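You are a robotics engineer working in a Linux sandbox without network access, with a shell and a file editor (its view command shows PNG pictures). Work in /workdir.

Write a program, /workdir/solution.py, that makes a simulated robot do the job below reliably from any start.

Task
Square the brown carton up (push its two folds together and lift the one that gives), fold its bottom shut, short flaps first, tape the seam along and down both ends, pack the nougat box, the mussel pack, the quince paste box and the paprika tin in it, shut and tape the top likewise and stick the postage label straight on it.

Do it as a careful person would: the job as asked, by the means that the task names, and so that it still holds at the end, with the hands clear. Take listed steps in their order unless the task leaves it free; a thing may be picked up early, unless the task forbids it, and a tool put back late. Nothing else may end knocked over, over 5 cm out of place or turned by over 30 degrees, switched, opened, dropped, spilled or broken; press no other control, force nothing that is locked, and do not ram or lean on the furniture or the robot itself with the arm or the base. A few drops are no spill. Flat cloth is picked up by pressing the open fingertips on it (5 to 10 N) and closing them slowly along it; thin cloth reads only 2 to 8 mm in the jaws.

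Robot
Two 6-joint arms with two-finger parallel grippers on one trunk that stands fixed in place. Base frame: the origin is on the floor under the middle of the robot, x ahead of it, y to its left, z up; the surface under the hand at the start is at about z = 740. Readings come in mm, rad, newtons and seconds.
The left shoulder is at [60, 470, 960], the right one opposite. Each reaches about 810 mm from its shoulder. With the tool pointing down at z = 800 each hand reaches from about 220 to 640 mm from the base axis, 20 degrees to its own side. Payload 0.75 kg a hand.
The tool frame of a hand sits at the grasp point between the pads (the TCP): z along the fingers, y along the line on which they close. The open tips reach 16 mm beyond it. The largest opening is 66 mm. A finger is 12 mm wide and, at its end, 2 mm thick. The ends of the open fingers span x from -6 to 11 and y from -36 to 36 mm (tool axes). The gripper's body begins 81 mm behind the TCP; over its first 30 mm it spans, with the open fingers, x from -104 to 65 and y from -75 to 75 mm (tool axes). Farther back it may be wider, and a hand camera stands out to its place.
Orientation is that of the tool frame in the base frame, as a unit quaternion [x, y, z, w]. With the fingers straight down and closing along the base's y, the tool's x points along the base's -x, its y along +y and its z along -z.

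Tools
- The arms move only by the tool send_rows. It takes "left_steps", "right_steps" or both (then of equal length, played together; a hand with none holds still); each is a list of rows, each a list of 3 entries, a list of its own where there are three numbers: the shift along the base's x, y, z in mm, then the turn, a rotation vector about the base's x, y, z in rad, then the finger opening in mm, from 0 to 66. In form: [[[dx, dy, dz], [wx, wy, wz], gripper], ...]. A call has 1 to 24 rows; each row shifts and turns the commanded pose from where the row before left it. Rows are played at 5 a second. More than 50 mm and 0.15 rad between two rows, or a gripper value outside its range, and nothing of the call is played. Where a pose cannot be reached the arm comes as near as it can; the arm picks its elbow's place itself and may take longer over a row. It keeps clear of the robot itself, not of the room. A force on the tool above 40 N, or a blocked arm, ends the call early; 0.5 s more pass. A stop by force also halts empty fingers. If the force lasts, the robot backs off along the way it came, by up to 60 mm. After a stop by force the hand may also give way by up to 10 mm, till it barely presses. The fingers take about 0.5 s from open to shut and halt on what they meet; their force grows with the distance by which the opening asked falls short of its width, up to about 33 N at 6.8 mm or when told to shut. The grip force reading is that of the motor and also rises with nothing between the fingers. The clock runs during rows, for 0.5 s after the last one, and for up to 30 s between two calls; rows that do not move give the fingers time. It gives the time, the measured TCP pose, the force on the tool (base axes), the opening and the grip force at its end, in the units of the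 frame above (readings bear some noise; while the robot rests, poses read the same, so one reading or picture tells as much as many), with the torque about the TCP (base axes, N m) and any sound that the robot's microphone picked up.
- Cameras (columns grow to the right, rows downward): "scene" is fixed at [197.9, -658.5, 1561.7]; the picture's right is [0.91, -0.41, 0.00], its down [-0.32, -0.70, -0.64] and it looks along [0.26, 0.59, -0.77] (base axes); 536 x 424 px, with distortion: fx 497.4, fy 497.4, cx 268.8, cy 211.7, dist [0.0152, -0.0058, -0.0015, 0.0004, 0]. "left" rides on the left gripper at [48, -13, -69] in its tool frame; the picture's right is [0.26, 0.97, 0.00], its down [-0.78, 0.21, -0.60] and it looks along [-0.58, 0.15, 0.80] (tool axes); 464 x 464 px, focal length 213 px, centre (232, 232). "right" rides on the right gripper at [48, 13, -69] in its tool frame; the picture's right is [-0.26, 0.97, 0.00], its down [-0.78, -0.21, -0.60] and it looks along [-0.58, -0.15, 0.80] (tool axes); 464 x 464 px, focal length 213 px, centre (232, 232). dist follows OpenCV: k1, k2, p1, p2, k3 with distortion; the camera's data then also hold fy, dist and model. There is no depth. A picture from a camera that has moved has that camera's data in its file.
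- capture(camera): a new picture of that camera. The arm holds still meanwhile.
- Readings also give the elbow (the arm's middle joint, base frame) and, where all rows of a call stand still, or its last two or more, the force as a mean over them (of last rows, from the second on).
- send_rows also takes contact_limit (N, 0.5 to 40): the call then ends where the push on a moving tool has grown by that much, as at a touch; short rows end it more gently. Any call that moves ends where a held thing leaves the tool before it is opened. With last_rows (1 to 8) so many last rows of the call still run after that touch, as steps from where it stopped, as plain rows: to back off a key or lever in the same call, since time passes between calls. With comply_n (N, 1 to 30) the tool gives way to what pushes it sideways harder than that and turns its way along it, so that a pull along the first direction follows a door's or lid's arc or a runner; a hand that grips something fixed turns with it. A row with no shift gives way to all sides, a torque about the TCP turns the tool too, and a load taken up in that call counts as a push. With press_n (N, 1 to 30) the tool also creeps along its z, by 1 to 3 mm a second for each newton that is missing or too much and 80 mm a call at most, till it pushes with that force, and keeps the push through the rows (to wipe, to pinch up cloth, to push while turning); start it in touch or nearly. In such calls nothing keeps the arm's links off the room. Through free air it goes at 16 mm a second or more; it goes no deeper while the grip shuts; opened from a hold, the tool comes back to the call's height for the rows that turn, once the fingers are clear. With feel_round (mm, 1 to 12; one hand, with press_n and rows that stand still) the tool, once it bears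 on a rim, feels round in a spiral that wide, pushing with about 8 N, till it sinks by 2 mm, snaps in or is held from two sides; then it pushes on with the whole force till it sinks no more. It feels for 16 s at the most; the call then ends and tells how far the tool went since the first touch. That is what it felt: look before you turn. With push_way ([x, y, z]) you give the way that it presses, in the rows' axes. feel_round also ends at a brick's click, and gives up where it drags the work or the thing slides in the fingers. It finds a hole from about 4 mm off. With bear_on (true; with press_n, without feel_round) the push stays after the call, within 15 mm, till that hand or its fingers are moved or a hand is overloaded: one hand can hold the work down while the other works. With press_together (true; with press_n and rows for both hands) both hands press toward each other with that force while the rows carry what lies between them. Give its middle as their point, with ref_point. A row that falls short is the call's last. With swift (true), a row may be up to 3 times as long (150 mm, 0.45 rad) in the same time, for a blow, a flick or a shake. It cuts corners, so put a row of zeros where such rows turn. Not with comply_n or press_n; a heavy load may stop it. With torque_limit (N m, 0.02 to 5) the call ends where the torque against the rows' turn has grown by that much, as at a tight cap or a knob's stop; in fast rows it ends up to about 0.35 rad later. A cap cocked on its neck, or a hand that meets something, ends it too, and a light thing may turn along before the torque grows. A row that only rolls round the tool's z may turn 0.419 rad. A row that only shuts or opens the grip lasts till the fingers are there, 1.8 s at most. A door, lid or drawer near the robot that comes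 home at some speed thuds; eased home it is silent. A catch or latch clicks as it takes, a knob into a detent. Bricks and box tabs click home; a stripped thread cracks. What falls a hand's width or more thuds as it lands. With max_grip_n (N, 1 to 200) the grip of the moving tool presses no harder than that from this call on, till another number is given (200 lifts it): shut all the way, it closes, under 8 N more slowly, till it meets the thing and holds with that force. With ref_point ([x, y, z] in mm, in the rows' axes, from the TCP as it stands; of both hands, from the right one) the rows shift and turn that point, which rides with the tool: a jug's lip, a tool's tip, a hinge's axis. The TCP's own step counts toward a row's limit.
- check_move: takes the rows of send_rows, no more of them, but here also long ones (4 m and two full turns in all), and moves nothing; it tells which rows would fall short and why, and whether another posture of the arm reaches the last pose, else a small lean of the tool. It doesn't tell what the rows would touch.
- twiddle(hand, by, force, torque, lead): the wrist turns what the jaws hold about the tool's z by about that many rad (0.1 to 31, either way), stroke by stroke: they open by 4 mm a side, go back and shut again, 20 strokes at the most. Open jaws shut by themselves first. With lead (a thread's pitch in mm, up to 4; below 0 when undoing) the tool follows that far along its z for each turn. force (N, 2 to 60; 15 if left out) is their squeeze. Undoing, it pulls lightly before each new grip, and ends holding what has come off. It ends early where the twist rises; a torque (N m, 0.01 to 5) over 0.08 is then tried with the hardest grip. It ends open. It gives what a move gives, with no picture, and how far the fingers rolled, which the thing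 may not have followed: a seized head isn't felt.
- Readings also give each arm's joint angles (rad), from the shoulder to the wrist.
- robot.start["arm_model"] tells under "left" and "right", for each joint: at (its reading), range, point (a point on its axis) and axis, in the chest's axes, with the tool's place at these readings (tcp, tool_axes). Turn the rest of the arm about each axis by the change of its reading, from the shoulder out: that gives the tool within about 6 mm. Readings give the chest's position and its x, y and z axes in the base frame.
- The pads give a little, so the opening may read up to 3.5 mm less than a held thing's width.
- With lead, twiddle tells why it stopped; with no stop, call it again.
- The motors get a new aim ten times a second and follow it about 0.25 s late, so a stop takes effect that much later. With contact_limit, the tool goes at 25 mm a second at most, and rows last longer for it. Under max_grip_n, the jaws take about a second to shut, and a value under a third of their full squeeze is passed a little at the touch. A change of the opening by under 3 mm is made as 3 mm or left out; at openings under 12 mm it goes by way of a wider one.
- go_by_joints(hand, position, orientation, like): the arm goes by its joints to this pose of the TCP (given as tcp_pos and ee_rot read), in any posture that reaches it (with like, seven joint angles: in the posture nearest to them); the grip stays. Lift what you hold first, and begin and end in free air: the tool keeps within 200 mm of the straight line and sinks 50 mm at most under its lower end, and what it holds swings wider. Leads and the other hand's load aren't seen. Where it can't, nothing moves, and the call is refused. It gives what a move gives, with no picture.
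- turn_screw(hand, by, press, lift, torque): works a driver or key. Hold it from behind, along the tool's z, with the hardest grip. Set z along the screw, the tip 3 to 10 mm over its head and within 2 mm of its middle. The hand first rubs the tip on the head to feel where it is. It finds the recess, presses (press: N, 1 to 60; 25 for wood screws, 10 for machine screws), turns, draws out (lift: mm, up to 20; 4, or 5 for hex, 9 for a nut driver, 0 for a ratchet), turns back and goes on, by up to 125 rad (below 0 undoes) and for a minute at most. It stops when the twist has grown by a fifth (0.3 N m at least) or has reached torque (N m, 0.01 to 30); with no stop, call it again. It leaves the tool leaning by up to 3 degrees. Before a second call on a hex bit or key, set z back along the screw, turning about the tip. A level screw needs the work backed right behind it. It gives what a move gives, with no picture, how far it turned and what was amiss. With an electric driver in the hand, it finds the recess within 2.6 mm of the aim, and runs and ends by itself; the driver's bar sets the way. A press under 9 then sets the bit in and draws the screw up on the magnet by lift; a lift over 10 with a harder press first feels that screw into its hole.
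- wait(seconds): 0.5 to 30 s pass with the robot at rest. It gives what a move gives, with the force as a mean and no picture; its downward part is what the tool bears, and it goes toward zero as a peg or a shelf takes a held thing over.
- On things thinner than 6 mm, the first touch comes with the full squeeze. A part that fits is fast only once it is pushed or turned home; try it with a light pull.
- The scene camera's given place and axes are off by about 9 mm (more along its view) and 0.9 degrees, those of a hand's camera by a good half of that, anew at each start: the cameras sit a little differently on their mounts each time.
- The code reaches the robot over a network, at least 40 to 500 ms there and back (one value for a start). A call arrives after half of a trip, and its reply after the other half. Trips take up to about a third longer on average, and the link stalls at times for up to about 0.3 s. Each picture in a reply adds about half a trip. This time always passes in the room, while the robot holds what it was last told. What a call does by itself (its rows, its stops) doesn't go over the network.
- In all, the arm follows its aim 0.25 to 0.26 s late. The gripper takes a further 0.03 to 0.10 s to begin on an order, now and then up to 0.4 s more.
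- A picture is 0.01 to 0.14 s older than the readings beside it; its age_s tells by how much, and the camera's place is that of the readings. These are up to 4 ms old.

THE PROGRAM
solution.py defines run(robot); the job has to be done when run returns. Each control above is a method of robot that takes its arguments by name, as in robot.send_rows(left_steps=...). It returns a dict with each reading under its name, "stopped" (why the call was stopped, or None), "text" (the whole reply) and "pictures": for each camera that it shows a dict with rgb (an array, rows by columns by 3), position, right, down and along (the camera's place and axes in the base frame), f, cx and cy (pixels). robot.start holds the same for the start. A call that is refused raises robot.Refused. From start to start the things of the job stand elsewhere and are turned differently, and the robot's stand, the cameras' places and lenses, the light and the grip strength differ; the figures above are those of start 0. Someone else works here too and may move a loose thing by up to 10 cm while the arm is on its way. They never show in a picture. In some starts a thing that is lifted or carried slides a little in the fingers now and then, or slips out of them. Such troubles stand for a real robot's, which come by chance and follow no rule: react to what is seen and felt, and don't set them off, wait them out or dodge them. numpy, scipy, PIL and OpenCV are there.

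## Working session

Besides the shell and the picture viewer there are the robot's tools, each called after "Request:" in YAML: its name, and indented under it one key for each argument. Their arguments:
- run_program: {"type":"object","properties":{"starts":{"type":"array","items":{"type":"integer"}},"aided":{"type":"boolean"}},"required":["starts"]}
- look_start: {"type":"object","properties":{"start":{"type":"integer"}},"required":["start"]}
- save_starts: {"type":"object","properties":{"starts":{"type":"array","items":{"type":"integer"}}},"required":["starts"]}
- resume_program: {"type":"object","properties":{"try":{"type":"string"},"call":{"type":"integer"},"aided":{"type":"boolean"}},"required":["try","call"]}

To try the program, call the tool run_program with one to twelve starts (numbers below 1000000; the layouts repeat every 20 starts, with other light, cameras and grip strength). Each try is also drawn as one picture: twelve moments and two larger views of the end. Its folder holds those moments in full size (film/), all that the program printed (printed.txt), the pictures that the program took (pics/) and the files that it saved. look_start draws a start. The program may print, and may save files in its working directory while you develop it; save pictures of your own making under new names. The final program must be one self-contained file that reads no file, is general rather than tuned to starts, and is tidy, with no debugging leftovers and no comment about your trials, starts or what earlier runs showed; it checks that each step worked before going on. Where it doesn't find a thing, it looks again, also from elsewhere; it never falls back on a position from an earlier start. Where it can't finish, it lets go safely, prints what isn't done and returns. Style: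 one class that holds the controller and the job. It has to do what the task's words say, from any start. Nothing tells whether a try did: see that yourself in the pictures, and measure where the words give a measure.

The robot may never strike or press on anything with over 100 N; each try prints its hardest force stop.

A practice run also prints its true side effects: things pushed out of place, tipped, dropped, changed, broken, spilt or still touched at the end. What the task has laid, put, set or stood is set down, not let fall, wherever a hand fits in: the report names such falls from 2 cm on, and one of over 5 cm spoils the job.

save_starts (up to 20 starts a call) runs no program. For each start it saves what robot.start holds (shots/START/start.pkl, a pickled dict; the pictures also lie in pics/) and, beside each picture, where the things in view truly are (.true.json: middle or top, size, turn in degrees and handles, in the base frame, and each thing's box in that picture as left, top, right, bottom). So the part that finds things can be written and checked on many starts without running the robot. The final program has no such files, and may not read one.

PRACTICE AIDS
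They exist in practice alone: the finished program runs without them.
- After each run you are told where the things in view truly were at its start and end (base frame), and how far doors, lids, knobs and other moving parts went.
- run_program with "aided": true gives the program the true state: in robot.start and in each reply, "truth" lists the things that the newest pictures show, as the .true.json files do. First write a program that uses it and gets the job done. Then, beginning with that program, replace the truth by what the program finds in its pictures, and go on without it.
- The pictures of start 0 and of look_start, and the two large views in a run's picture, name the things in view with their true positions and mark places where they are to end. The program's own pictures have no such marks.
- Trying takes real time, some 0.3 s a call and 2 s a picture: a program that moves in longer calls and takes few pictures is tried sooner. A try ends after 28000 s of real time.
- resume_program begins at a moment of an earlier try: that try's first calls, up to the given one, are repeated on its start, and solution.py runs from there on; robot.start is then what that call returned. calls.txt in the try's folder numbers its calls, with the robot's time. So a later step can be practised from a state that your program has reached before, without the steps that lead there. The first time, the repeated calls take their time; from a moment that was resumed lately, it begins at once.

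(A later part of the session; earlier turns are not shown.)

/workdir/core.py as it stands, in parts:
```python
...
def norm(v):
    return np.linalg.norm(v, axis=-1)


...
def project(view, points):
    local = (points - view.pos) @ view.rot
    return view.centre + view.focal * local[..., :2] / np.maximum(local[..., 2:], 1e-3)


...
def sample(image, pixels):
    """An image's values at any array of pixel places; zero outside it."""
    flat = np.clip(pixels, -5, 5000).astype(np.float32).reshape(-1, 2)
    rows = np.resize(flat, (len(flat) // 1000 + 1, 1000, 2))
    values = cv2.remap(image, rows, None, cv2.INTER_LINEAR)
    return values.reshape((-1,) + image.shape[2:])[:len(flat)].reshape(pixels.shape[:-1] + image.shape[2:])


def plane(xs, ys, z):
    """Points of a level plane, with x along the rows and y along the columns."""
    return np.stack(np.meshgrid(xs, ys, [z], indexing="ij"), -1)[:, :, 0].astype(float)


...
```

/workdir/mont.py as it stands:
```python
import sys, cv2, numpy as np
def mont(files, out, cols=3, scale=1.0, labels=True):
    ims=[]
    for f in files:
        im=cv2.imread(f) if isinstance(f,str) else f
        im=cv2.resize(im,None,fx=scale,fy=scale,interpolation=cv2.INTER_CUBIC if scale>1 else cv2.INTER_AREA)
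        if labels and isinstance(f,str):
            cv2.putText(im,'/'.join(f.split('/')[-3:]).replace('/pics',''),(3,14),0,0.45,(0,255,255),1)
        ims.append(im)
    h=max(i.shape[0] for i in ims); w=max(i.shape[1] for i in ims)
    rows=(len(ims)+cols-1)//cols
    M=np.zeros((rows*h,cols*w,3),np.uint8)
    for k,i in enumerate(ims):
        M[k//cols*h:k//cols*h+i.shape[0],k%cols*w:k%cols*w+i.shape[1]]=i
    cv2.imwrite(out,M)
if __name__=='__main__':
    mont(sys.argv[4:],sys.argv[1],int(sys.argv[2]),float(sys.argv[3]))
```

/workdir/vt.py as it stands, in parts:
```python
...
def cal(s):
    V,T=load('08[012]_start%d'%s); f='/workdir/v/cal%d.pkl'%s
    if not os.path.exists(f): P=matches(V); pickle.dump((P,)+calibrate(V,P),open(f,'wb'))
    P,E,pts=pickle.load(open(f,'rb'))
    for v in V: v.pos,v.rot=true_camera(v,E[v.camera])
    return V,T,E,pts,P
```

```bash
cd /workdir; cat st2.py
```

```text
def tape1(d):
    k=d.state(); end=BOTTOM; top,s,v,up=top_frame(k,end); E=LENGTH/2+BOARD
    d.verbose=True; d.shift('left',-8*up,step=4)
    G=lambda a,z,l,side=0:gun_pose(top+a*s+z*up+side*v,l,s,up)
    W=[(E+24,20,8),(E+24,-50,0),(E+10,-50,0),(E+10,0,0),(E,8,8),(20,8,25),(-10,8,35),(-40,8,45),(-E,8,58),(-E-10,-50,58),(-E-10,-50,35)]
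    P=np.array([G(*w)[0] for w in W]); R=np.array([G(*w)[1] for w in W])
    b=d.choose('right',P[None],R[None],touch=('carton',),ignore=('arm',),least=-30); say(b.q.round(2),b.room)
    d.verbose=False; d.travel('right',b.q[0],pace=.6); d.settle('right'); d.verbose=True
    d.glide('right',*G(E+24,-50,0),step=12); d.settle('right'); d.state('scene','left','right'); d.ck('far')
    for a in (E+14,E+9,E+4):
        d.glide('right',*G(a,-50,0),step=3); d.state('scene'); d.rep(*SIDE)
    d.ck('touch')
def tape2(d):
    k=d.state(); end=BOTTOM; top,s,v,up=top_frame(k,end); E=LENGTH/2+BOARD
    G=lambda a,z,l,side=0:gun_pose(top+a*s+z*up+side*v,l,s,up)
    def go(*W,step=8):
        d.glide('right',np.array([G(*w)[0] for w in W]),np.array([G(*w)[1] for w in W]),step=step); d.state(); t=[x for x in d.last_truth if 'tape' in x['name']]; say('    ',[(x['name'],x.get('centre'),x.get('yaw')) for x in t])
    go((E+5,-20,0),(E+5,0,0)); go((E+4,4,3),(E,5,6),(E-20,4,8)); go((30,4,15)); d.ck('half')
    pl,Rl=d.goal('left'); d.glide('left',[pl+22*up,pl+22*up+70*v,pl+70*v],step=12); d.state()
    go((-10,4,28),(-40,4,42)); go((-E+10,4,58)); d.ck('top')
    go((-E,5,58),(-E-4,4,58),(-E-5,0,58),(-E-5,-20,58)); go((-E-5,-50,58)); d.ck('down')
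def cam_mount(h):
    s=SIDE[h]; along=unit(vec(-.58,-.15*s,.80)); right=unit(vec(-.26*s,.97,0)); right=unit(right-along*(right@along))
    return vec(48,13*s,-69),np.column_stack([right,np.cross(along,right),along])
def peek(d,h,target,way,dist=180,grip=66,**c):
    cp,cR=cam_mount(h); ro,up,j=grid(np.arange(0,360,20),[0,15,30],np.arange(5)); ways=unit(unit(way)+.3*np.array([[0,0,0],X,-X,Y,-Y]))[j]
    Rc=frame(ways,x=np.cross(ways,Z+.01*X))@spin(Z,ro)@spin(-X,up); R=Rc@cR.T; P=target-dist*ways-R@cp
    b=d.choose(h,P[:,None],R[:,None],cost=(j>0)*1.+np.abs(up-15)/30,opening=grip,**c); v=d.verbose; d.verbose=False; d.travel(h,b.q[0],grip=grip); d.verbose=v; d.call('capture',camera=h); return b
def tape3(d):
    k=d.state(); end=BOTTOM; top,s,v,up=top_frame(k,end); E=LENGTH/2+BOARD
    G=lambda a,z,l,side=0:gun_pose(top+a*s+z*up+side*v,l,s,up)
    def go(*W,step=8):
        d.glide('right',np.array([G(*w)[0] for w in W]),np.array([G(*w)[1] for w in W]),step=step); d.state('scene','left'); t=[x for x in d.last_truth if 'tape' in x['name']]; say('    ',[(x['name'],x.get('centre'),x.get('yaw')) for x in t])
    d.shift('left',60*up+30*v)
    peek(d,'left',top-(E+5)*s-40*up,unit(.25*s-v-.3*up),150); d.ck('peek')
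    for w in ((-E-1,-50,58),(-E+3,-50,58),(-E+1,-50,48),(-E+1,-50,40),(-E+1,-50,32),(-E-20,-50,32)): go(w,step=5)
    d.ck('cut')
def tape4(d):
    k=d.state(); end=BOTTOM; top,s,v,up=top_frame(k,end); E=LENGTH/2+BOARD; h='right'
    G=lambda a,z,l,side=0:gun_pose(top+a*s+z*up+side*v,l,s,up)
    def at():
        p,R=d.pose(h); r=p+R@GRIP_ROT.T@(ROLLER-GRIP)-top; return r@s,r@up,r@v
    def go(*W,step=8,press=None,way=None,cams=('scene',)):
        o={} if press is None else dict(press_n=press,push_way=way.tolist()); t=d.now['t']
        d.glide(h,np.array([G(*w)[0] for w in W]),np.array([G(*w)[1] for w in W]),step=step,**o); say('  roller',I(at()),'dt %.1f'%(d.now['t']-t),[ (k,v) for k,v in d.now.items() if 'press' in k or 'push' in k or 'crep' in k])
        if press: d.restart(h)
        d.state(*cams)
    go((E+20,-50,0),step=2,press=2,way=-s); say(d.now['text'][:300]); a=at()[0]
    go((a,0,0),press=2,way=-s); a=at()[0]
    go((a-3,8,3),(a-20,14,8)); z=at()[1]
    go((a-24,z,8),step=2,press=6,way=-up); z=at()[1]
    go((30,z,15),press=6,way=-up); z=at()[1]
    pl,Rl=d.goal('left'); d.glide('left',[pl+22*up,pl+22*up+70*v,pl+70*v],step=12); d.state()
    go((-10,z,28),(-40,z,42),(-E+8,z,58),press=6,way=-up,step=14); z=at()[1]; d.ck('top')
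    go((-E-12,z-3,58),(-E-16,z-20,58)); a,z,_=at()
    go((a,z-4,58),step=2,press=2,way=s); a=at()[0]
    go((a,-50,58),press=2,way=s); a=at()[0]; d.ck('down')
    for l in (45,35,25): go((a,-50,l),press=3,way=s); a=at()[0]
    go((a-25,-50,25)); d.shift('left',60*up+30*v); peek(d,'left',top-(E+5)*s-40*up,unit(.5*s-v-.3*up),150); d.ck('cut')
def tape5(d):
    k=d.state(); end=BOTTOM; top,s,v,up=top_frame(k,end); E=LENGTH/2+BOARD; h='right'
    G=lambda a,z,l,side=0:gun_pose(top+a*s+z*up+side*v,l,s,up)
    def go(*W,step=8,cams=('scene',)):
        d.glide(h,np.array([G(*w)[0] for w in W]),np.array([G(*w)[1] for w in W]),step=step)
        d.state(*cams); t=d.truth['red tape gun']; p,R=d.pose(h); Rg=R@GRIP_ROT.T; say('    gun',I((np.array(t['centre'])-p)@Rg+GRIP),'|',I((np.array(t['handles'][0])-p)@Rg+GRIP),d.now['right_moment'])
    d.shift('left',-5*up)
    go((-E-6,4,58),(-E-10,-4,58),(-E-8,-12,58)); go((-E+4,-14,58)); go((-E+5,-50,58)); d.ck('down')
    for l in (48,38,28): go((-E+5,-48,l))
    go((-E-25,-48,28)); d.shift('left',60*up+30*v); peek(d,'left',top-(E+5)*s-40*up,unit(.4*s-v-.3*up),170); d.ck('cut')
def gun_back(d,G=vec(459,-477,777),Rg=np.eye(3)):
    off=vec(0,2,-2,4,-4,6,-6); R=(spin(Z,off)@Rg@GRIP_ROT)[:,None]; P=G+Rg@GRIP; d.verbose=False
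    b=d.choose('right',np.array([[P+100*Z,P+20*Z,P-3*Z]]),R,cost=np.abs(off)/2,opening=30,touch=('gun','table'),least=-20); say('gun yaw',off[b.index])
    d.travel('right',b.q[0],pace=.7); d.glide('right',b.pos[1]); d.settle('right'); d.verbose=True; d.glide('right',b.pos[2],step=6); d.set_grip('right',60,rows=4)
    d.load['right']=np.zeros((0,4)); d.world.update(gun_boxes(G,Rg)); d.glide('right',[P+vec(-10,0,40),P+vec(-20,0,110)])
def tape6(d):
    k=d.state(); top,s,v,up=top_frame(k,BOTTOM); E=LENGTH/2+BOARD; d.verbose=False
    d.travel('left',inverse('left',vec(380,150,1050),frame(tilted(20,-60),x=-X)))
    d.shift('right',vec(-10,0,100)); gun_back(d); d.state(); d.ck('gunback')
    peek(d,'right',top+E*s-20*up,unit(-s+.5*v-.7*up),170); peek(d,'right',top-E*s-20*up,unit(s+.5*v-.7*up),170)
def tape7(d):
    k=d.state(); end=BOTTOM; top,s,v,up=top_frame(k,end); E=LENGTH/2+BOARD; h='right'
    G=lambda a,z,l,side=0:gun_pose(top+a*s+z*up+side*v,l,s,up)
    def go(*W,step=8,cams=('scene',)):
        d.glide(h,np.array([G(*w)[0] for w in W]),np.array([G(*w)[1] for w in W]),step=step)
        d.state(*cams); t=d.truth['red tape gun']; p,R=d.pose(h); Rg=R@GRIP_ROT.T; say('    gun',I((np.array(t['centre'])-p)@Rg+GRIP),'|',I((np.array(t['handles'][0])-p)@Rg+GRIP),d.now['right_moment'],t['centre'],t['handles'])
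    d.shift('left',-5*up); go((E+20,-62,0))
    for a in (12,8,4,0,-4): go((E+a,-62,0),step=4)
    for z in (-45,-25,-5): go((E-2,z,0))
    d.ck('up')
def tape8(d):
    k=d.state(); end=BOTTOM; top,s,v,up=top_frame(k,end); E=LENGTH/2+BOARD; h='right'
    G=lambda a,z,l,side=0:gun_pose(top+a*s+z*up+side*v,l,s,up)
    def at():
        p,R=d.pose(h); r=p+R@GRIP_ROT.T@(ROLLER-GRIP)-top; return r@s,r@up,r@v
    def go(*W,step=8):
        d.glide(h,np.array([G(*w)[0] for w in W]),np.array([G(*w)[1] for w in W]),step=step); say('   roller',I(vec(*W[-1][:2])-[E*np.sign(W[-1][0]),0]),'->',I(vec(*at())-[E*np.sign(W[-1][0]),0,0]),d.now['right_moment'])
    go((E+2,6,2),(E-4,7,5),(E-20,3,8)); go((30,2,15),step=12)
    pl,Rl=d.goal('left'); d.glide('left',[pl+27*up,pl+27*up+70*v,pl+70*v],step=12)
    go((-10,2,28),(-40,2,42),(-E+10,2,58),step=12); go((-E-6,4,58),(-E-10,-4,58),(-E-8,-12,58)); go((-E+4,-14,58)); go((-E+5,-58,58))
    go((-E+5,-56,46),(-E+5,-54,35)); go((-E-25,-50,38)); d.verbose=False
    d.shift('left',60*up+30*v); d.travel('left',inverse('left',vec(380,150,1050),frame(tilted(20,-60),x=-X)))
    d.shift('right',vec(-10,0,100)); gun_back(d); d.state()
    peek(d,'right',top+E*s-20*up,unit(-s+.5*v-.7*up),170); d.ck('taped')
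def flip(d):
    k=d.state(); top,s,v,up=top_frame(k,BOTTOM); c0=k.pos-6*up; W=WIDTH/2+BOARD; d.verbose=False
    corners=np.array([(a*109,b) for a in(-1,1) for b in (58.2,-115.5)])
    def centre(phi): f=np.radians(phi); return c0*[1,1,0]+(TABLE+14-(corners@[np.sin(f),np.cos(f)]).min())*Z
    low=c0*[1,1,0]+(TABLE+58.2)*Z; PH=[0,15,30,45,60,75,90,105,120,135,150,165,180]; C=[centre(p) for p in PH]; C[6]=(C[5]+C[7])/2
    R,t,a,ro=tool_options([35,45,55,65],heading(-v)+np.array([-15,0,15,30]))
    W0=[(c0+60*Z,30,0),(c0,12,0),(c0,0,0)]+[(c,0,p) for c,p in zip(C,PH)]+[(low,0,180),(low,20,180),(low+40*Z,35,180)]
    P=np.stack([tip_pose(c+(W+g)*v,v,R) for c,g,_ in W0],1)
    L=d.choose('left',P,R[:,None],cost=np.abs(t-55)/10+np.abs(a-heading(-v))/30,opening=0,touch=('carton',)); say('left',t[L.index],a[L.index],ro[L.index])
    t0,t1,ym,sg,ro=grid([15,25,35],[25,35,45],[-20,0,20],[-1,1],[0,180]); P,R=[],[]
    for c,g,phi in W0:
        y=(spin(v,sg*phi)@s); cs=np.cos(np.radians(phi)); t=(t0 if phi<90 else t1)*abs(cs); yaw=ym*np.sin(np.radians(phi))
        z=v-Z*np.tan(np.radians(t))[:,None]+s*np.tan(np.radians(yaw))[:,None]; z=z-y*(z*y).sum(-1,keepdims=True)
        Rr=frame(z,y=y)@spin(Z,ro); R.append(Rr); P.append(tip_pose(c-(W+g)*v,-v,Rr,66))
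    B=d.choose('right',np.stack(P,1),np.stack(R,1),cost=t0/20+t1/20+np.abs(ym)/20,opening=66,ignore=('carton',)); i=B.index; say('right',t0[i],t1[i],ym[i],sg[i],ro[i],B.q[[0,-1]])
    d.travel('left',L.q[0],grip=0); d.travel('right',B.q[0],grip=66); S={'left':L,'right':B}
    def both(js,n,**kw): d.follow({h:np.concatenate([d.solve(h,*between((b.pos[j-1],b.rot[j-1]),(b.pos[j],b.rot[j]),n)) for j in js]) for h,b in S.items()},**kw)
    both([1],4); d.settle(*SIDE); d.verbose=True; both([2],3); d.press({'left':-14*v,'right':14*v}); d.state()
    def rel(): k=d.state(); say('      tips',*[I((d.pose(h)[0]+d.pose(h)[1]@TIP-k.pos)@k.rot)+' |' for h in SIDE],d.now['right_moment'])
    rel()
    for js in ([3,4,5,6],[7,8,9],[10,11,12],[13],[14],[15],[16]): both(js,3); rel()
    d.press({'left':0*v,'right':0*v}); both([17,18],3); d.state(); d.ck('flipped')
def tape9(d):
    k=d.state(); end=BOTTOM; top,s,v,up=top_frame(k,end); E=LENGTH/2+BOARD; h='right'; d.point[h]=(ROLLER-GRIP)@GRIP_ROT
    G=lambda a,z,l,side=0:gun_pose(top+a*s+z*up+side*v,l,s,up)
    def at():
        p,R=d.pose(h); r=p+R@d.point[h]-top; return r@s,r@up,r@v
    def go(*W,step=8,push=None):
        d.glide(h,np.array([G(*w)[0] for w in W]),np.array([G(*w)[1] for w in W]),step=step,push=push); say('   roller',I(vec(*W[-1][:2])-[E*np.sign(W[-1][0]),0]),'->',I(vec(*at())-[E*np.sign(W[-1][0]),0,0]),d.now['right_moment'])
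    d.shift('left',-5*up); go((E+20,-62,0)); go((E+10,-62,0),step=2,push=-6.5*s); d.state()
    for z in (-56,-50,-40,-30,-15,0): go((E+10,z,0))
    d.state(); go((E+8,8,2),(E,11,5),push=-5*up,step=4); go((E-20,10,8),push=-7*up); go((30,10,15),step=12)
    pl,Rl=d.goal('left'); d.glide('left',[pl+27*up,pl+27*up+70*v,pl+70*v],step=12)
    go((-10,10,28),(-40,10,42),(-E+10,8,58),step=12,push=-4*up); go((-E-6,8,58),(-E-10,2,58),(-E-8,-6,58),push=0*s); go((-E-4,-8,58),step=1,push=5*s); go((-E-4,-52,58))
    go((-E-5,-52,46),(-E-7,-50,35)); go((-E-25,-50,38),push=0*s); d.verbose=False
    d.shift('left',60*up+30*v); d.travel('left',inverse('left',vec(380,150,1050),frame(tilted(20,-60),x=-X)))
    d.shift('right',vec(-10,0,100)); gun_back(d); d.state(); d.point[h]=TIP
    peek(d,'right',top+E*s-20*up,unit(-s+.5*v-.7*up),170); d.ck('taped')
def flip(d,F=18):
    k=d.state(); top,s,v,up=top_frame(k,BOTTOM); c0=k.pos-8*up; W=WIDTH/2+BOARD; d.verbose=False
    corners=np.array([(a*109,b) for a in(-1,1) for b in (60.2,-113.5)])
    def centre(phi): f=np.radians(phi); return c0*[1,1,0]+(TABLE+16-(corners@[np.sin(f),np.cos(f)]).min())*Z
    low=c0*[1,1,0]+(TABLE+60)*Z; PH=[0,15,30,45,60,75,90,105,120,135,150,165,180]; C=[centre(p) for p in PH]; C[6]=(C[5]+C[7])/2
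    R,t,a,ro=tool_options([35,45,55,65],heading(-v)+np.array([-15,0,15,30]))
    W0=[(c0+60*Z,30,0),(c0,12,0),(c0,0,0)]+[(c,0,p) for c,p in zip(C,PH)]+[(low,0,180),(low,25,180),(low+40*Z,40,180)]
    P=np.stack([tip_pose(c+(W+g)*v,v,R) for c,g,_ in W0],1)
    L=d.choose('left',P,R[:,None],cost=np.abs(t-55)/10+np.abs(a-heading(-v))/30,opening=0,touch=('carton',)); say('left',t[L.index],a[L.index],ro[L.index])
    t0,t1,ym,sg,ro=grid([15,25,35],[25,35,45],[-20,0,20],[-1,1],[0,180]); P,R=[],[]
    for c,g,phi in W0:
        y=(spin(v,sg*phi)@s); cs=np.cos(np.radians(phi)); t=(t0 if phi<90 else t1)*abs(cs); yaw=ym*np.sin(np.radians(phi))
        z=v-Z*np.tan(np.radians(t))[:,None]+s*np.tan(np.radians(yaw))[:,None]; z=z-y*(z*y).sum(-1,keepdims=True)
        Rr=frame(z,y=y)@spin(Z,ro); R.append(Rr); P.append(tip_pose(c-(W+g)*v,-v,Rr,66))
    B=d.choose('right',np.stack(P,1),np.stack(R,1),cost=t0/20+t1/20+np.abs(ym)/20,opening=66,ignore=('carton',)); i=B.index; say('right',t0[i],t1[i],ym[i],sg[i],ro[i],B.q[[0,-1]])
    d.travel('left',L.q[0],grip=0); d.travel('right',B.q[0],grip=66); S={'left':L,'right':B}
    def both(js,n,**kw): d.follow({h:np.concatenate([d.solve(h,*between((b.pos[j-1],b.rot[j-1]),(b.pos[j],b.rot[j]),n)) for j in js]) for h,b in S.items()},**kw)
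    both([1],4); d.settle(*SIDE); d.verbose=True; both([2],3); d.press({'left':-F*v,'right':F*v})
    def fix():
        for h,b in S.items(): b.pos=b.pos+v*((d.pose(h)[0]-d.goal(h)[0])@v)
    def rel(): k=d.state(); say('      tips',*[I((d.pose(h)[0]+d.pose(h)[1]@TIP-k.pos)@k.rot)+' |' for h in SIDE],d.now['right_moment'])
    fix(); both([2],2); rel()
    both(range(3,13),3); rel()
    for j in (13,14,15,16):
        paths={h:d.solve(h,*between((b.pos[j-1],b.rot[j-1]),(b.pos[j],b.rot[j]),4)) for h,b in S.items()}
        for i in (0,2):
            if not d.follow({h:p[i:i+2] for h,p in paths.items()}): d.state('scene','right','left'); return
            if j>13: rel()
    d.press({'left':0*v,'right':0*v}); both([17,18],3); d.state(); d.ck('flipped')
```

```bash
cd /workdir; cat st3.py; cat t2.py
```

```text
def flap_touch(k,end,i,angle,side,R,reach=51,off=0):
    """TCP where closed fingers touch the flap's outer (side 1) or inner (-1) face, with the tip or with a flank on its edge."""
    f=flap(k,end,i,angle); n=side*f.out; face=f.hinge+f.out*BOARD*(side>0)+off*f.along
    z=R[...,2]; slope=np.arctan2(-z@n,-z@f.way)-np.radians(22)
    slope=np.minimum(slope,0)[...,None]
    return tip_pose(face+FLAP*f.way-(FLAP-reach)*(f.way*np.cos(slope)+n*np.sin(slope)),n,R)
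def sides_of(k,end):
    top,s,v,up=top_frame(k,end); return {'left':FRONT,'right':BACK} if wall(k,FRONT).out@v>0 else {'left':BACK,'right':FRONT}
def spread(d,k,to=-95):
    top,s,v,up=top_frame(k,TOP); side=sides_of(k,TOP); B={}; A=[15,15,0,-15,-30,-45,-60,-75,to]
    for h in SIDE:
        R,t,a,ro=tool_options([15,22,30,38],heading(v*SIDE[h])+np.array([-30,-15,0,15,30]))
        P=[flap_touch(k,TOP,side[h],b,-1,R) for b in A]; P[0]=P[0]+50*up; P+=[P[-1]+60*up+15*v*-SIDE[h],P[-1]+110*up]
        B[h]=d.choose(h,np.stack(P,1),R[:,None],cost=t/10+np.abs(a-heading(v*SIDE[h]))/40+(ro==0)*2,opening=0,ignore=(f'carton flap 1{side[h]}','arm'),want=12,least=0)
        say(h,t[B[h].index],a[B[h].index],ro[B[h].index])
    say('apart',d.clearance('left',B['left'].q[:3],0,ignore=('carton',),other=B['right'].q[1]))
    d.verbose=False
    for h in ('right','left'): d.travel(h,B[h].q[0],grip=0)
    go=lambda js,step=10:d.follow({h:d.line(h,B[h].pos[js],step=step) for h in SIDE})
    d.settle(*SIDE); go([1],20); d.verbose=True
    for js in ([2,3,4],[5,6],[7,8]): go(js); d.state()
    d.call('wait',seconds=3); go([9,10],15); return d.state(tag='free')
def p1(d):
    k=d.state(); d.shift('left',120*Z); d.shift('right',120*Z); k=spread(d,k); d.ck('spread')
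    say([(n,t) for n,t in d.truth.items() if 'carton' not in n])
GOODS={'nougat box':(135,52,22),'mussel pack':(100,56,28),'quince paste box':(70,50,36),'paprika tin':(48,38,66)}
def good(d,n):
    t=d.truth[n]; d.world[n]=box(t['centre'],GOODS[n],spin(Z,t['yaw']+90*(n[0]=='q'))); return d.world[n]
def grasps(size,pitches,offsets):
    p,o,ro=grid(pitches,offsets,[0,180]); R=spin(Z,ro)@spin(Y,p)@frame(-Z,x=-X)
    tip=o[:,None]*X+((size[2]/2-max(13,size[2]/3))+6*np.abs(np.sin(np.radians(p))))[:,None]*Z
    return tip-R@TIP,R,np.abs(p)/15+np.abs(o)/12
def held(g,P,R): return g.centre+P@g.rot.T,g.rot@R
def pick(d,h,n,b,P,R,force=15):
    g=d.world[n]; d.verbose=False; d.travel(h,b.q[0],grip=66); d.glide(h,b.pos[1]); d.settle(h); d.verbose=True; d.glide(h,b.pos[2],step=10)
    d.set_grip(h,0,rows=5,max_grip_n=force); say('   grasp force',d.now[h+'_grasp_force']); d.world.pop(n); d.load[h]=fill(box(-P@R,2*g.half,R.T),12); d.glide(h,b.pos[0],step=15); d.verbose=False
def release(d,h,n,g,gap,back):
    d.set_grip(h,gap); d.load[h]=np.zeros((0,4)); d.world[n]=g; d.glide(h,back,step=15)
def relay(d,n,spot):
    g=d.world[n]; P,R,c=grasps(GOODS[n],[-40,-25,-12,0,12,25,40],[0]); p0,R0=held(g,P,R); p1,R1=held(spot,P,R)
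    b=d.choose('left',np.stack([p0+70*Z,p0+25*Z,p0,p1+60*Z,p1+12*Z,p1],1),np.stack([R0]*3+[R1]*3,1),cost=c,opening=66,touch=(n,'parcel board','table'),want=10,least=0,leap=[2]); i=b.index
    say(n,'left',I(R[i][:,2]*100),'room %.0f'%b.room); pick(d,'left',n,b,P[i],R[i]); d.travel('left',b.q[3]); d.glide('left',b.pos[4]); d.settle('left'); d.verbose=True
    d.glide('left',b.pos[5]-2*Z,step=5); release(d,'left',n,spot,66,b.pos[3]); d.verbose=False
    d.travel('left',inverse('left',vec(330,250,1000),frame(-Z,x=-X)))
def pack(d,k,n,a,w):
    top,s,v,up=top_frame(k,TOP); size=vec(*GOODS[n]); g=d.world[n]; floor=top*[1,1,0]+(TABLE+2*BOARD)*Z
    P,R,c=grasps(size,[-16,-8,0,8,16],[-16,-8,0,8,16]); i,roll,fl=grid(np.arange(len(P)),[12,16,20,24] if abs(a)>30 else [0],[0,180]); P,R,c=P[i],R[i],c[i]
    sg=np.sign(a); T=spin(v,-sg*roll); edge=floor+(a-sg*size[1]/2)*s+w*v
    Rg=T@np.column_stack([v,-s,up])@spin(Z,fl); cg=edge+T@(sg*size[1]/2*s+size[2]/2*up)
    p1=cg+np.einsum('nij,nj->ni',Rg,P); R1=Rg@R; p0,R0=held(g,P,R); inn=-sg*8*s
    b=d.choose('right',np.stack([p0+70*Z,p0+25*Z,p0,p1+190*Z+inn,p1+110*Z+inn,p1+30*Z+inn/2,p1],1),np.stack([R0]*3+[R1]*4,1),cost=c+roll/8,opening=size[1]+8,touch=(n,'table','parcel','carton flap 0'),want=12,least=-5,leap=[2]); i=b.index
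    say(n,'right',I(P[i]),I(R[i][:,2]*100),roll[i],'room %.0f'%b.room,'x',I(R1[i][:,0]*100)); pick(d,'right',n,b,P[i],R[i]); d.travel('right',b.q[3]); d.glide('right',b.pos[4]); d.settle('right'); d.verbose=True
    d.glide('right',b.pos[5],step=12); d.settle('right'); d.glide('right',b.pos[6],step=8); d.state('right'); say('   ',d.truth[n],'want',I(cg[i]))
    release(d,'right',n,box(floor+a*s+w*v+size[2]/2*up,size,np.column_stack([v,-s,up])),min(size[1]+10,66),b.pos[5:2:-1]); k=d.state('right'); t=d.truth[n]; say('   in',I((t['centre']-floor)@np.column_stack([s,v,up])),t['yaw'],t['tilt']); return k
def p2(d):
    k=d.state(); d.verbose=False
    for n in GOODS: good(d,n)
    d.world.pop('postage label',0); d.travel('left',inverse('left',vec(330,250,1000),frame(-Z,x=-X))); k=move_by_flap(d,k,(380,-235),0,TOP,sides_of(k,TOP)['right']); d.ck('moved')
    for n,a,w in (('nougat box',-63,0),('mussel pack',65,0),('quince paste box',0,28),('paprika tin',0,-40)):
        d.travel('right',inverse('right',vec(330,-300,1020),frame(-Z,x=-X)))
        relay(d,n,box((380,0,TABLE+GOODS[n][2]/2),GOODS[n],spin(Z,10))); sp=d.world[n]; d.state()
        if d.now['t']!=d.robot.start['t']: say('   staged',d.truth[n]); good(d,n)
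        k=pack(d,k,n,a,w)
        d.ck(n)
def shut(d,k,end):
    top,s,v,up=top_frame(k,end); side=sides_of(k,end); B={}; a0=min(k.flaps[end,[FRONT,BACK]])
    A=np.r_[a0-20,a0-20,np.linspace(a0,90,10)]
    for h,tilts,az in (('left',[45,52,60],heading(-v)+np.array([0,15,30])),('right',[35,45,55],heading(v)+np.array([-30,-15,0]))):
        R,t,a,ro=tool_options(tilts,az); P=[flap_touch(k,end,side[h],b,1,R,52)-4*up*(b==90) for b in A]; P[0]=P[0]-50*R[...,2]
        if h=='left':
            for dz in (15,0): P.append(tip_pose(top-50*s-18*v+dz*up,up,R))
        B[h]=d.choose(h,np.stack(P,1),R[:,None],cost=np.abs(t-(60 if h=='left' else 45))/10+np.abs(a-heading(v*SIDE[h]))/40,opening=0,ignore=(f'carton flap {end}','arm'),touch=('carton wall',),want=12,least=0)
        say(h,t[B[h].index],a[B[h].index],ro[B[h].index])
    d.verbose=False
    for h in ('right','left'): d.travel(h,B[h].q[0],grip=0)
    go=lambda js,step=10:d.follow({h:d.line(h,B[h].pos[js],step=step) for h in SIDE})
    d.settle(*SIDE); go([1],20); d.verbose=True
    for js in ([2,3,4,5],[6,7,8],[9,10,11]): go(js); d.state()
    d.glide('left',[B['left'].pos[11]+15*up,B['left'].pos[12],B['left'].pos[13]],step=12); d.press({'left':-15*up}); d.state()
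    d.shift('right',90*up-40*v); d.rep('left'); return d.state('scene','right')
def tape(d,k,end):
    top,s,v,up=top_frame(k,end); E=LENGTH/2+BOARD; h='right'; d.point[h]=(ROLLER-GRIP)@GRIP_ROT; off=np.zeros(2)
    G=lambda a,z,l:gun_pose(top+(a+off[0])*s+(z+off[1])*up,l,s,up)
    def at():
        p,R=d.pose(h); r=p+R@d.point[h]-top; return vec(r@s,r@up,r@v)
    def go(*W,step=8,push=None):
        ok=d.glide(h,np.array([G(*w)[0] for w in W]),np.array([G(*w)[1] for w in W]),step=step,push=push); e=[E*np.sign(W[-1][0]),0,0]
        say('   roller',I(vec(*W[-1][:2])-e[:2]),'->',I(at()-e),'F',I(d.force(h)),'M',d.now['right_moment'],'gap',d.gap(h)); assert ok
    W=[(E+40,40,0),(E+30,-58,0),(E+12,0,0),(30,12,15),(-10,12,28),(-40,12,42),(-70,12,50),(-E,12,58),(-E-12,-55,58),(-E-12,-55,46),(-E-12,-55,35)]
    b=d.choose(h,np.array([[G(*w)[0] for w in W]]),np.array([[G(*w)[1] for w in W]]),ignore=('carton','arm'),least=-50); say(b.q[[0,-2]],b.room)
    d.verbose=False; d.travel(h,b.q[0]); go((E+30,-58,0),step=20); d.settle(h); d.state('right')
    go((E+20,-58,0)); go((E+10,-58,0),step=2,push=-6.5*s); off[0]=at()[0]-E-12
    go((E+10,-30,0)); go((E+10,-2,0)); d.state()
    go((E+15,4,0),(E+12,18,2),(E,24,4),push=0*s); go((E-8,18,5)); go((E-8,10,5),step=2,push=-7*up); off[1]=at()[1]-12; d.state('scene','right')
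    go((30,10,15),step=12)
    pl,Rl=d.goal('left'); d.press({'left':0*up},2); d.glide('left',[pl+17*up,pl+17*up+70*v,pl+70*v],step=12); d.press({'left':-15*up},2)
    go((-10,10,28),(-40,10,42),(-E+14,10,58),step=12,push=-4*up); off[1]=at()[1]-12; d.state()
    go((-E+2,12,58),(-E-14,14,58),(-E-24,0,58),(-E-24,-14,58),push=0*s); go((-E-10,-14,58),step=2,push=5*s); off[0]=at()[0]+E+12; d.state('scene','right')
    go((-E-10,-54,58)); go((-E-10,-54,46),(-E-10,-52,35)); go((-E-35,-50,38),push=0*s); d.point[h]=TIP
    d.press({'left':0*up},2); d.shift('left',60*up+30*v); d.travel('left',inverse('left',vec(380,150,1050),frame(tilted(20,-60),x=-X)))
    d.shift('right',vec(-10,0,110)); gun_back(d); d.state()
    peek(d,'right',top+E*s-20*up,unit(-s+.5*v-.7*up),170)
def p3(d):
    k=d.state(); d.verbose=False; d.set_grip('right',66,max_grip_n=200); d.set_grip('left',66,max_grip_n=200)
    k=move_by_flap(d,k,(375,-165),-20,TOP,sides_of(k,TOP)['right'])
    k=crease(d,'right',k,TOP,RIGHT,to=147); k=crease(d,'right',k,TOP,LEFT,to=152); d.ck('creased')
    k=shut(d,k,TOP); d.ck('shut'); take_gun(d); d.ck('gun'); tape(d,k,TOP); d.ck('taped')
def p4(d):
    k=d.state(); top,s,v,up=top_frame(k,TOP); E=108.7; d.verbose=False
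    for n in GOODS: d.world.pop(n,0)
    peek(d,'right',top-E*s-30*up,unit(s+.7*v-.9*up),170)
    peek(d,'right',vec(700,-250,830),unit(vec(1,0,-.6)),230)
    peek(d,'left',vec(410,203,823),unit(vec(-.3,-1,-.35)),150)
    peek(d,'left',vec(390,203,823),unit(vec(0,-.3,-1)),160); d.ck('seen')
def tape(d,k,end,down=56):
    top,s,v,up=top_frame(k,end); E=LENGTH/2+BOARD; h='right'; d.point[h]=(ROLLER-GRIP)@GRIP_ROT
    G=lambda a,z,l:gun_pose(top+a*s+z*up,l,s,up)
    def at():
        p,R=d.pose(h); r=p+R@d.point[h]-top; return vec(r@s,r@up,r@v)
    def go(*W,step=8,push=None):
        ok=d.glide(h,np.array([G(*w)[0] for w in W]),np.array([G(*w)[1] for w in W]),step=step,push=push); e=[E*np.sign(W[-1][0]),0,0]
        say('   roller',I(vec(*W[-1][:2])-e[:2]),'->',I(at()-e),'F',I(d.force(h)),'M',d.now['right_moment'],'gap',d.gap(h),d.now.get('heard','')); assert ok
        return d.now.get('heard','')
    def creep(sg,z,lean):
        for a in range(14,-20,-4):
            if 'rip' in go((sg*(E+a),z,lean)): break
        go((sg*(E+a-3),z,lean)); return sg*(E+a-3)
    W=[(E+40,40,0),(E+30,-58,0),(E+12,0,0),(30,12,15),(-10,12,28),(-40,12,42),(-70,12,50),(-E,12,58),(-E-12,-55,58),(-E-12,-55,46),(-E-12,-55,35)]
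    b=d.choose(h,np.array([[G(*w)[0] for w in W]]),np.array([[G(*w)[1] for w in W]]),ignore=('carton','arm'),least=-50); say(b.q[[0,-2]],b.room)
    d.verbose=False; d.travel(h,b.q[0]); go((E+30,-down,0),step=20); d.settle(h)
    a=creep(1,-down,0); go((a,-30,0)); go((a,-2,0))
    go((E+14,6,0),(E+12,20,2),(E,26,4),(E-10,22,5)); go((E-10,8,5),step=4,push=-6*up)
    go((30,8,15),step=12)
    pl,Rl=d.goal('left'); d.press({'left':0*up},2); d.glide('left',[pl+17*up,pl+17*up+70*v,pl+70*v],step=12); d.press({'left':-15*up},2)
    go((-10,8,28),(-40,8,42),(-E+8,8,58),step=12,push=-5*up)
    go((-E+4,16,58),push=0*s); go((-E-14,18,58),(-E-24,4,58),(-E-22,-14,58)); a=creep(-1,-14,58)
    go((a,-35,58)); go((a,-down,58)); go((a,-down,50)); go((a,-down,43)); go((a,-down,35)); go((-E-35,-50,38)); d.point[h]=TIP
    d.press({'left':0*up},2); d.shift('left',60*up+30*v); d.travel('left',inverse('left',vec(380,150,1050),frame(tilted(20,-60),x=-X)))
    d.shift('right',vec(-10,0,110)); gun_back(d); d.state()
    peek(d,'right',top+E*s-20*up,unit(-s+.5*v-.7*up),170); peek(d,'right',top-E*s-30*up,unit(s+.7*v-.9*up),170)
def p5(d):
    k=d.state(); d.verbose=False
    k=move_by_flap(d,k,(375,-165),160,BOTTOM,sides_of(k,BOTTOM)['right'])
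    k=shut(d,k,BOTTOM); d.ck('shut'); take_gun(d); d.ck('gun'); tape(d,k,BOTTOM); d.ck('taped')
def shove(d,k,xy,yaw,F=12):
    top,s,v,up=top_frame(k,TOP); W=WIDTH/2+BOARD; d.verbose=False; c0=k.pos+10*Z; c1=vec(*xy,c0[2]); dy=wrap(yaw-heading(s),180); S={}
    for h,tilts,gap in (('left',[45,55,65],0),('right',[35,45,55],66)):
        R,t,a,ro=tool_options(tilts,heading(v*SIDE[h])+np.array([0,15,30] if h=='left' else [0])); P=[];RR=[]
        for f,g,z in ((0,30,60),(0,12,0),(0,-3,0),(1,-3,0),(1,20,0),(1,35,60)):
            T=spin(Z,dy*f); n=T@v*-SIDE[h]; Rr=T@R if h=='right' else R; P.append(tip_pose(c0+(c1-c0)*f+(W+g)*n+z*Z,n,Rr,gap)); RR.append(Rr)
        S[h]=b=d.choose(h,np.stack(P,1),np.stack(RR,1),cost=np.abs(t-50)/10,opening=gap,ignore=('carton',)); d.travel(h,b.q[0],grip=gap)
    go=lambda j,n:d.together({h:(b.pos[j],b.rot[j]) for h,b in S.items()},n)
    go(1,4); d.settle(*SIDE); d.verbose=True; go(2,3); d.press({'left':-F*v,'right':F*v}); go(3,10); d.press({h:0*v for h in SIDE}); go(4,2); go(5,3); return st(d,changed(k,pos=c1-10*Z,rot=spin(Z,dy)@k.rot))
def take_label(d,alpha=75,tilt=65):
    t=d.truth['postage label']; f=d.truth['label feeder']; c=vec(*t['centre']); way=spin(Z,t['yaw']+90)@X; way*=np.sign(way@(vec(*f['centre'])-c)); side=np.cross(Z,way)
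    d.world.pop('postage label',0); z=tilted(tilt,heading(way)+alpha); R=frame(z,y=Z)@spin(Z,vec(0,180)); tip=c-(57-13)*way-np.sign(alpha)*(38-15)*side; P=tip-R@TIP
    b=d.choose('left',np.stack([P-45*z+10*Z,P-35*z*[1,1,0],P,P+10*Z-15*way,P+60*Z-30*way],1),R[:,None],opening=26,least=-5); d.verbose=False
    d.travel('left',b.q[0],grip=26); d.glide('left',b.pos[1]); d.settle('left'); d.verbose=True; d.glide('left',b.pos[2],step=8); d.settle('left')
    def see(): d.state('scene','left','right'); say('   ',d.truth['postage label'])
    peek(d,'right',c-40*way,unit(vec(-.1,1,-.45)),260); see(); d.set_grip('left',0,rows=4); see(); d.glide('left',b.pos[3],step=5); see(); d.glide('left',b.pos[4],step=8); see()
    d.label=Record(pos=(c-b.pos[2])@b.rot[2],rot=b.rot[2].T@np.column_stack([way,side,Z]))
def p6(d):
    k=d.state(); k=shove(d,k,(365,-95),-5); d.ck('shoved'); take_label(d); d.ck('label')
def lay_label(d,k):
    top,s,v,up=top_frame(k,TOP); L=d.label; d.verbose=False; c=top+30*v; Rl=np.column_stack([-s,-v,up]); R=Rl@L.rot.T; P=c-R@L.pos+3*up
    tip=P+R@TIP; away=unit((tip-c)*[1,1,0])
    def see(*cams):
        d.state(*cams); t=d.truth['postage label']; say('    label',I((t['centre']-top)@np.column_stack([s,v,up])),'yaw %.0f'%wrap(t['yaw']-90-heading(s),180),t['tilt'],vec(*t['foot_top_z'])-top[2])
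    d.shift('left',80*Z); peek(d,'right',c+30*up,unit(v*1-.3*s-.5*up),270)
    d.glide('left',P+120*up-16*away,R,step=15); d.settle('left'); see('scene','right'); d.ck('above')
    for z,a in ((85,16),(65,16),(45,10),(25,4),(10,1),(0,0)):
        d.glide('left',P+z*up-a*away,step=6); see('right')
    d.ck('down'); d.set_grip('left',12); see('right','left'); d.glide('left',P+2*up-35*R[:,2]*[1,1,0],step=5); see('right','left'); d.shift('left',60*up+30*v); see('scene','right')
def p7(d):
    k=d.state(); lay_label(d,k); d.ck('laid')
exec(open('/workdir/vt.py').read())
def patch(c,yaw,sx,sy): return (plane(np.linspace(-sx,sx,9),np.linspace(-sy,sy,9),0)@spin(Z,yaw).T+c).reshape(-1,3)
S={}; ims=[[],[],[],[]]
for s in range(20):
    V,T,E,pts,P=cal(s); c=T['brown carton inside']; u=spin(Z,c['yaw'])@X; cc=vec(*c['top'][:2],750)+u*70-np.cross(Z,u)*42
    R={'cart':patch(cc,c['yaw'],150,100)}
    for n in ('nougat box','mussel pack','quince paste box','paprika tin','postage label'): t=T[n]; R[n]=patch(vec(*t['centre'])+t['size'][2]/2*Z,t['yaw'],t['size'][0]/2-4,t['size'][1]/2-4)
    g=T['red tape gun']; gp=vec(*g['centre']); gR=spin(Z,g['yaw']); R['wood']=patch(gp*[1,1,0]+vec(240,-50,740),0,40,60); R['handle']=patch(gp+gR@vec(-100,-18,14),g['yaw'],40,6); R['roll']=patch(gp+gR@vec(35,56,29),g['yaw'],10,3); R['board']=patch(gp+gR@vec(-100,35,-29),g['yaw'],40,10)
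    f=T['label feeder']; fp=vec(*f['centre']); fR=spin(Z,f['yaw']); R['feeder']=patch(fp+fR@vec(50,0,37),f['yaw'],4,40)
    for cam in ('left','right','scene'):
        W=colour_cast([v for v in V if v.camera==cam])
        for v in V:
            if v.camera!=cam: continue
            v.tone=tones(v.rgb)-W.astype('f')
            for k,p in R.items():
                uv=project(v,p); ok=sample(v.clear,uv)>.99
                if ok.sum()>60 and norm(p[0]-v.pos)<(450 if cam!='scene' else 2000): S.setdefault(k,[]).append(np.median(sample(v.tone,uv)[ok],0))
    for j,(p0,R0,z,w,h) in enumerate(((gp,gR,29,170,90),(gp,gR,14,170,90),(fp,fR,38,110,90),(cc,spin(Z,c['yaw']),0,200,140))):
        G=p0+plane(np.arange(-h,h,1.),np.arange(-w,w,1.),z)[...,[1,0,2]]*[1,-1,1]@R0.T; A=[]
        for v in V:
            uv=project(v,G); a=sample(v.rgb,uv).astype('f'); a[(sample(v.clear,uv)<.99)|(norm(G-v.pos)>480)]=np.nan; A.append(a)
        ims[j].append(np.nanmedian(A,0))
for k,A in S.items(): print('%-17s'%k,' | '.join(' '.join('%5.2f'%x for x in np.percentile(A,[2,50,98],axis=0)[:,j]) for j in range(3)))
o=[]
for A in ims:
    im=cv2.resize(np.nan_to_num(np.nanmedian(A,0)).astype('u1')[...,::-1].copy(),None,fx=2,fy=2,interpolation=cv2.INTER_CUBIC); H,W=im.shape[:2]
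    for x in range(W//2%40,W,40):
        for y in range(H//2%40,H,40): cv2.circle(im,(x,y),3 if (x,y)==(W//2,H//2) else 1,(0,255,0),-1)
    o.append(im)
mont(o,'v/a.png',2,1)
```

```bash
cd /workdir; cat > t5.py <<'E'
exec(open('/workdir/vt.py').read())
def ortho(V,z,step=2.,xs=(100,950),ys=(-850,600)):
    G=plane(np.arange(xs[1],xs[0],-step),np.arange(ys[1],ys[0],-step),z); A=[]
    for v in V:
        uv=project(v,G); a=sample(v.rgb,uv).astype('f'); a[(sample(v.clear,uv)<.99)|((v.pos-G)[...,2]<.42*norm(G-v.pos))]=np.nan; A.append(a)
    return np.nan_to_num(np.nanmedian(A,0)).astype('u1')[...,::-1].copy()
import warnings; warnings.simplefilter('ignore')
ims=[]
for s in (0,5,9,14):
    V,T,E,pts,P=cal(s); ims.append(ortho(V,748))
mont(ims,'v/a.png',2,1)
V,T,E,pts,P=cal(9); mont([V[i].rgb[...,::-1].copy() for i in (0,7,11,12,16,20)],'v/b.png',3,1)
E
python3 t5.py
```

```text
(no output)
```

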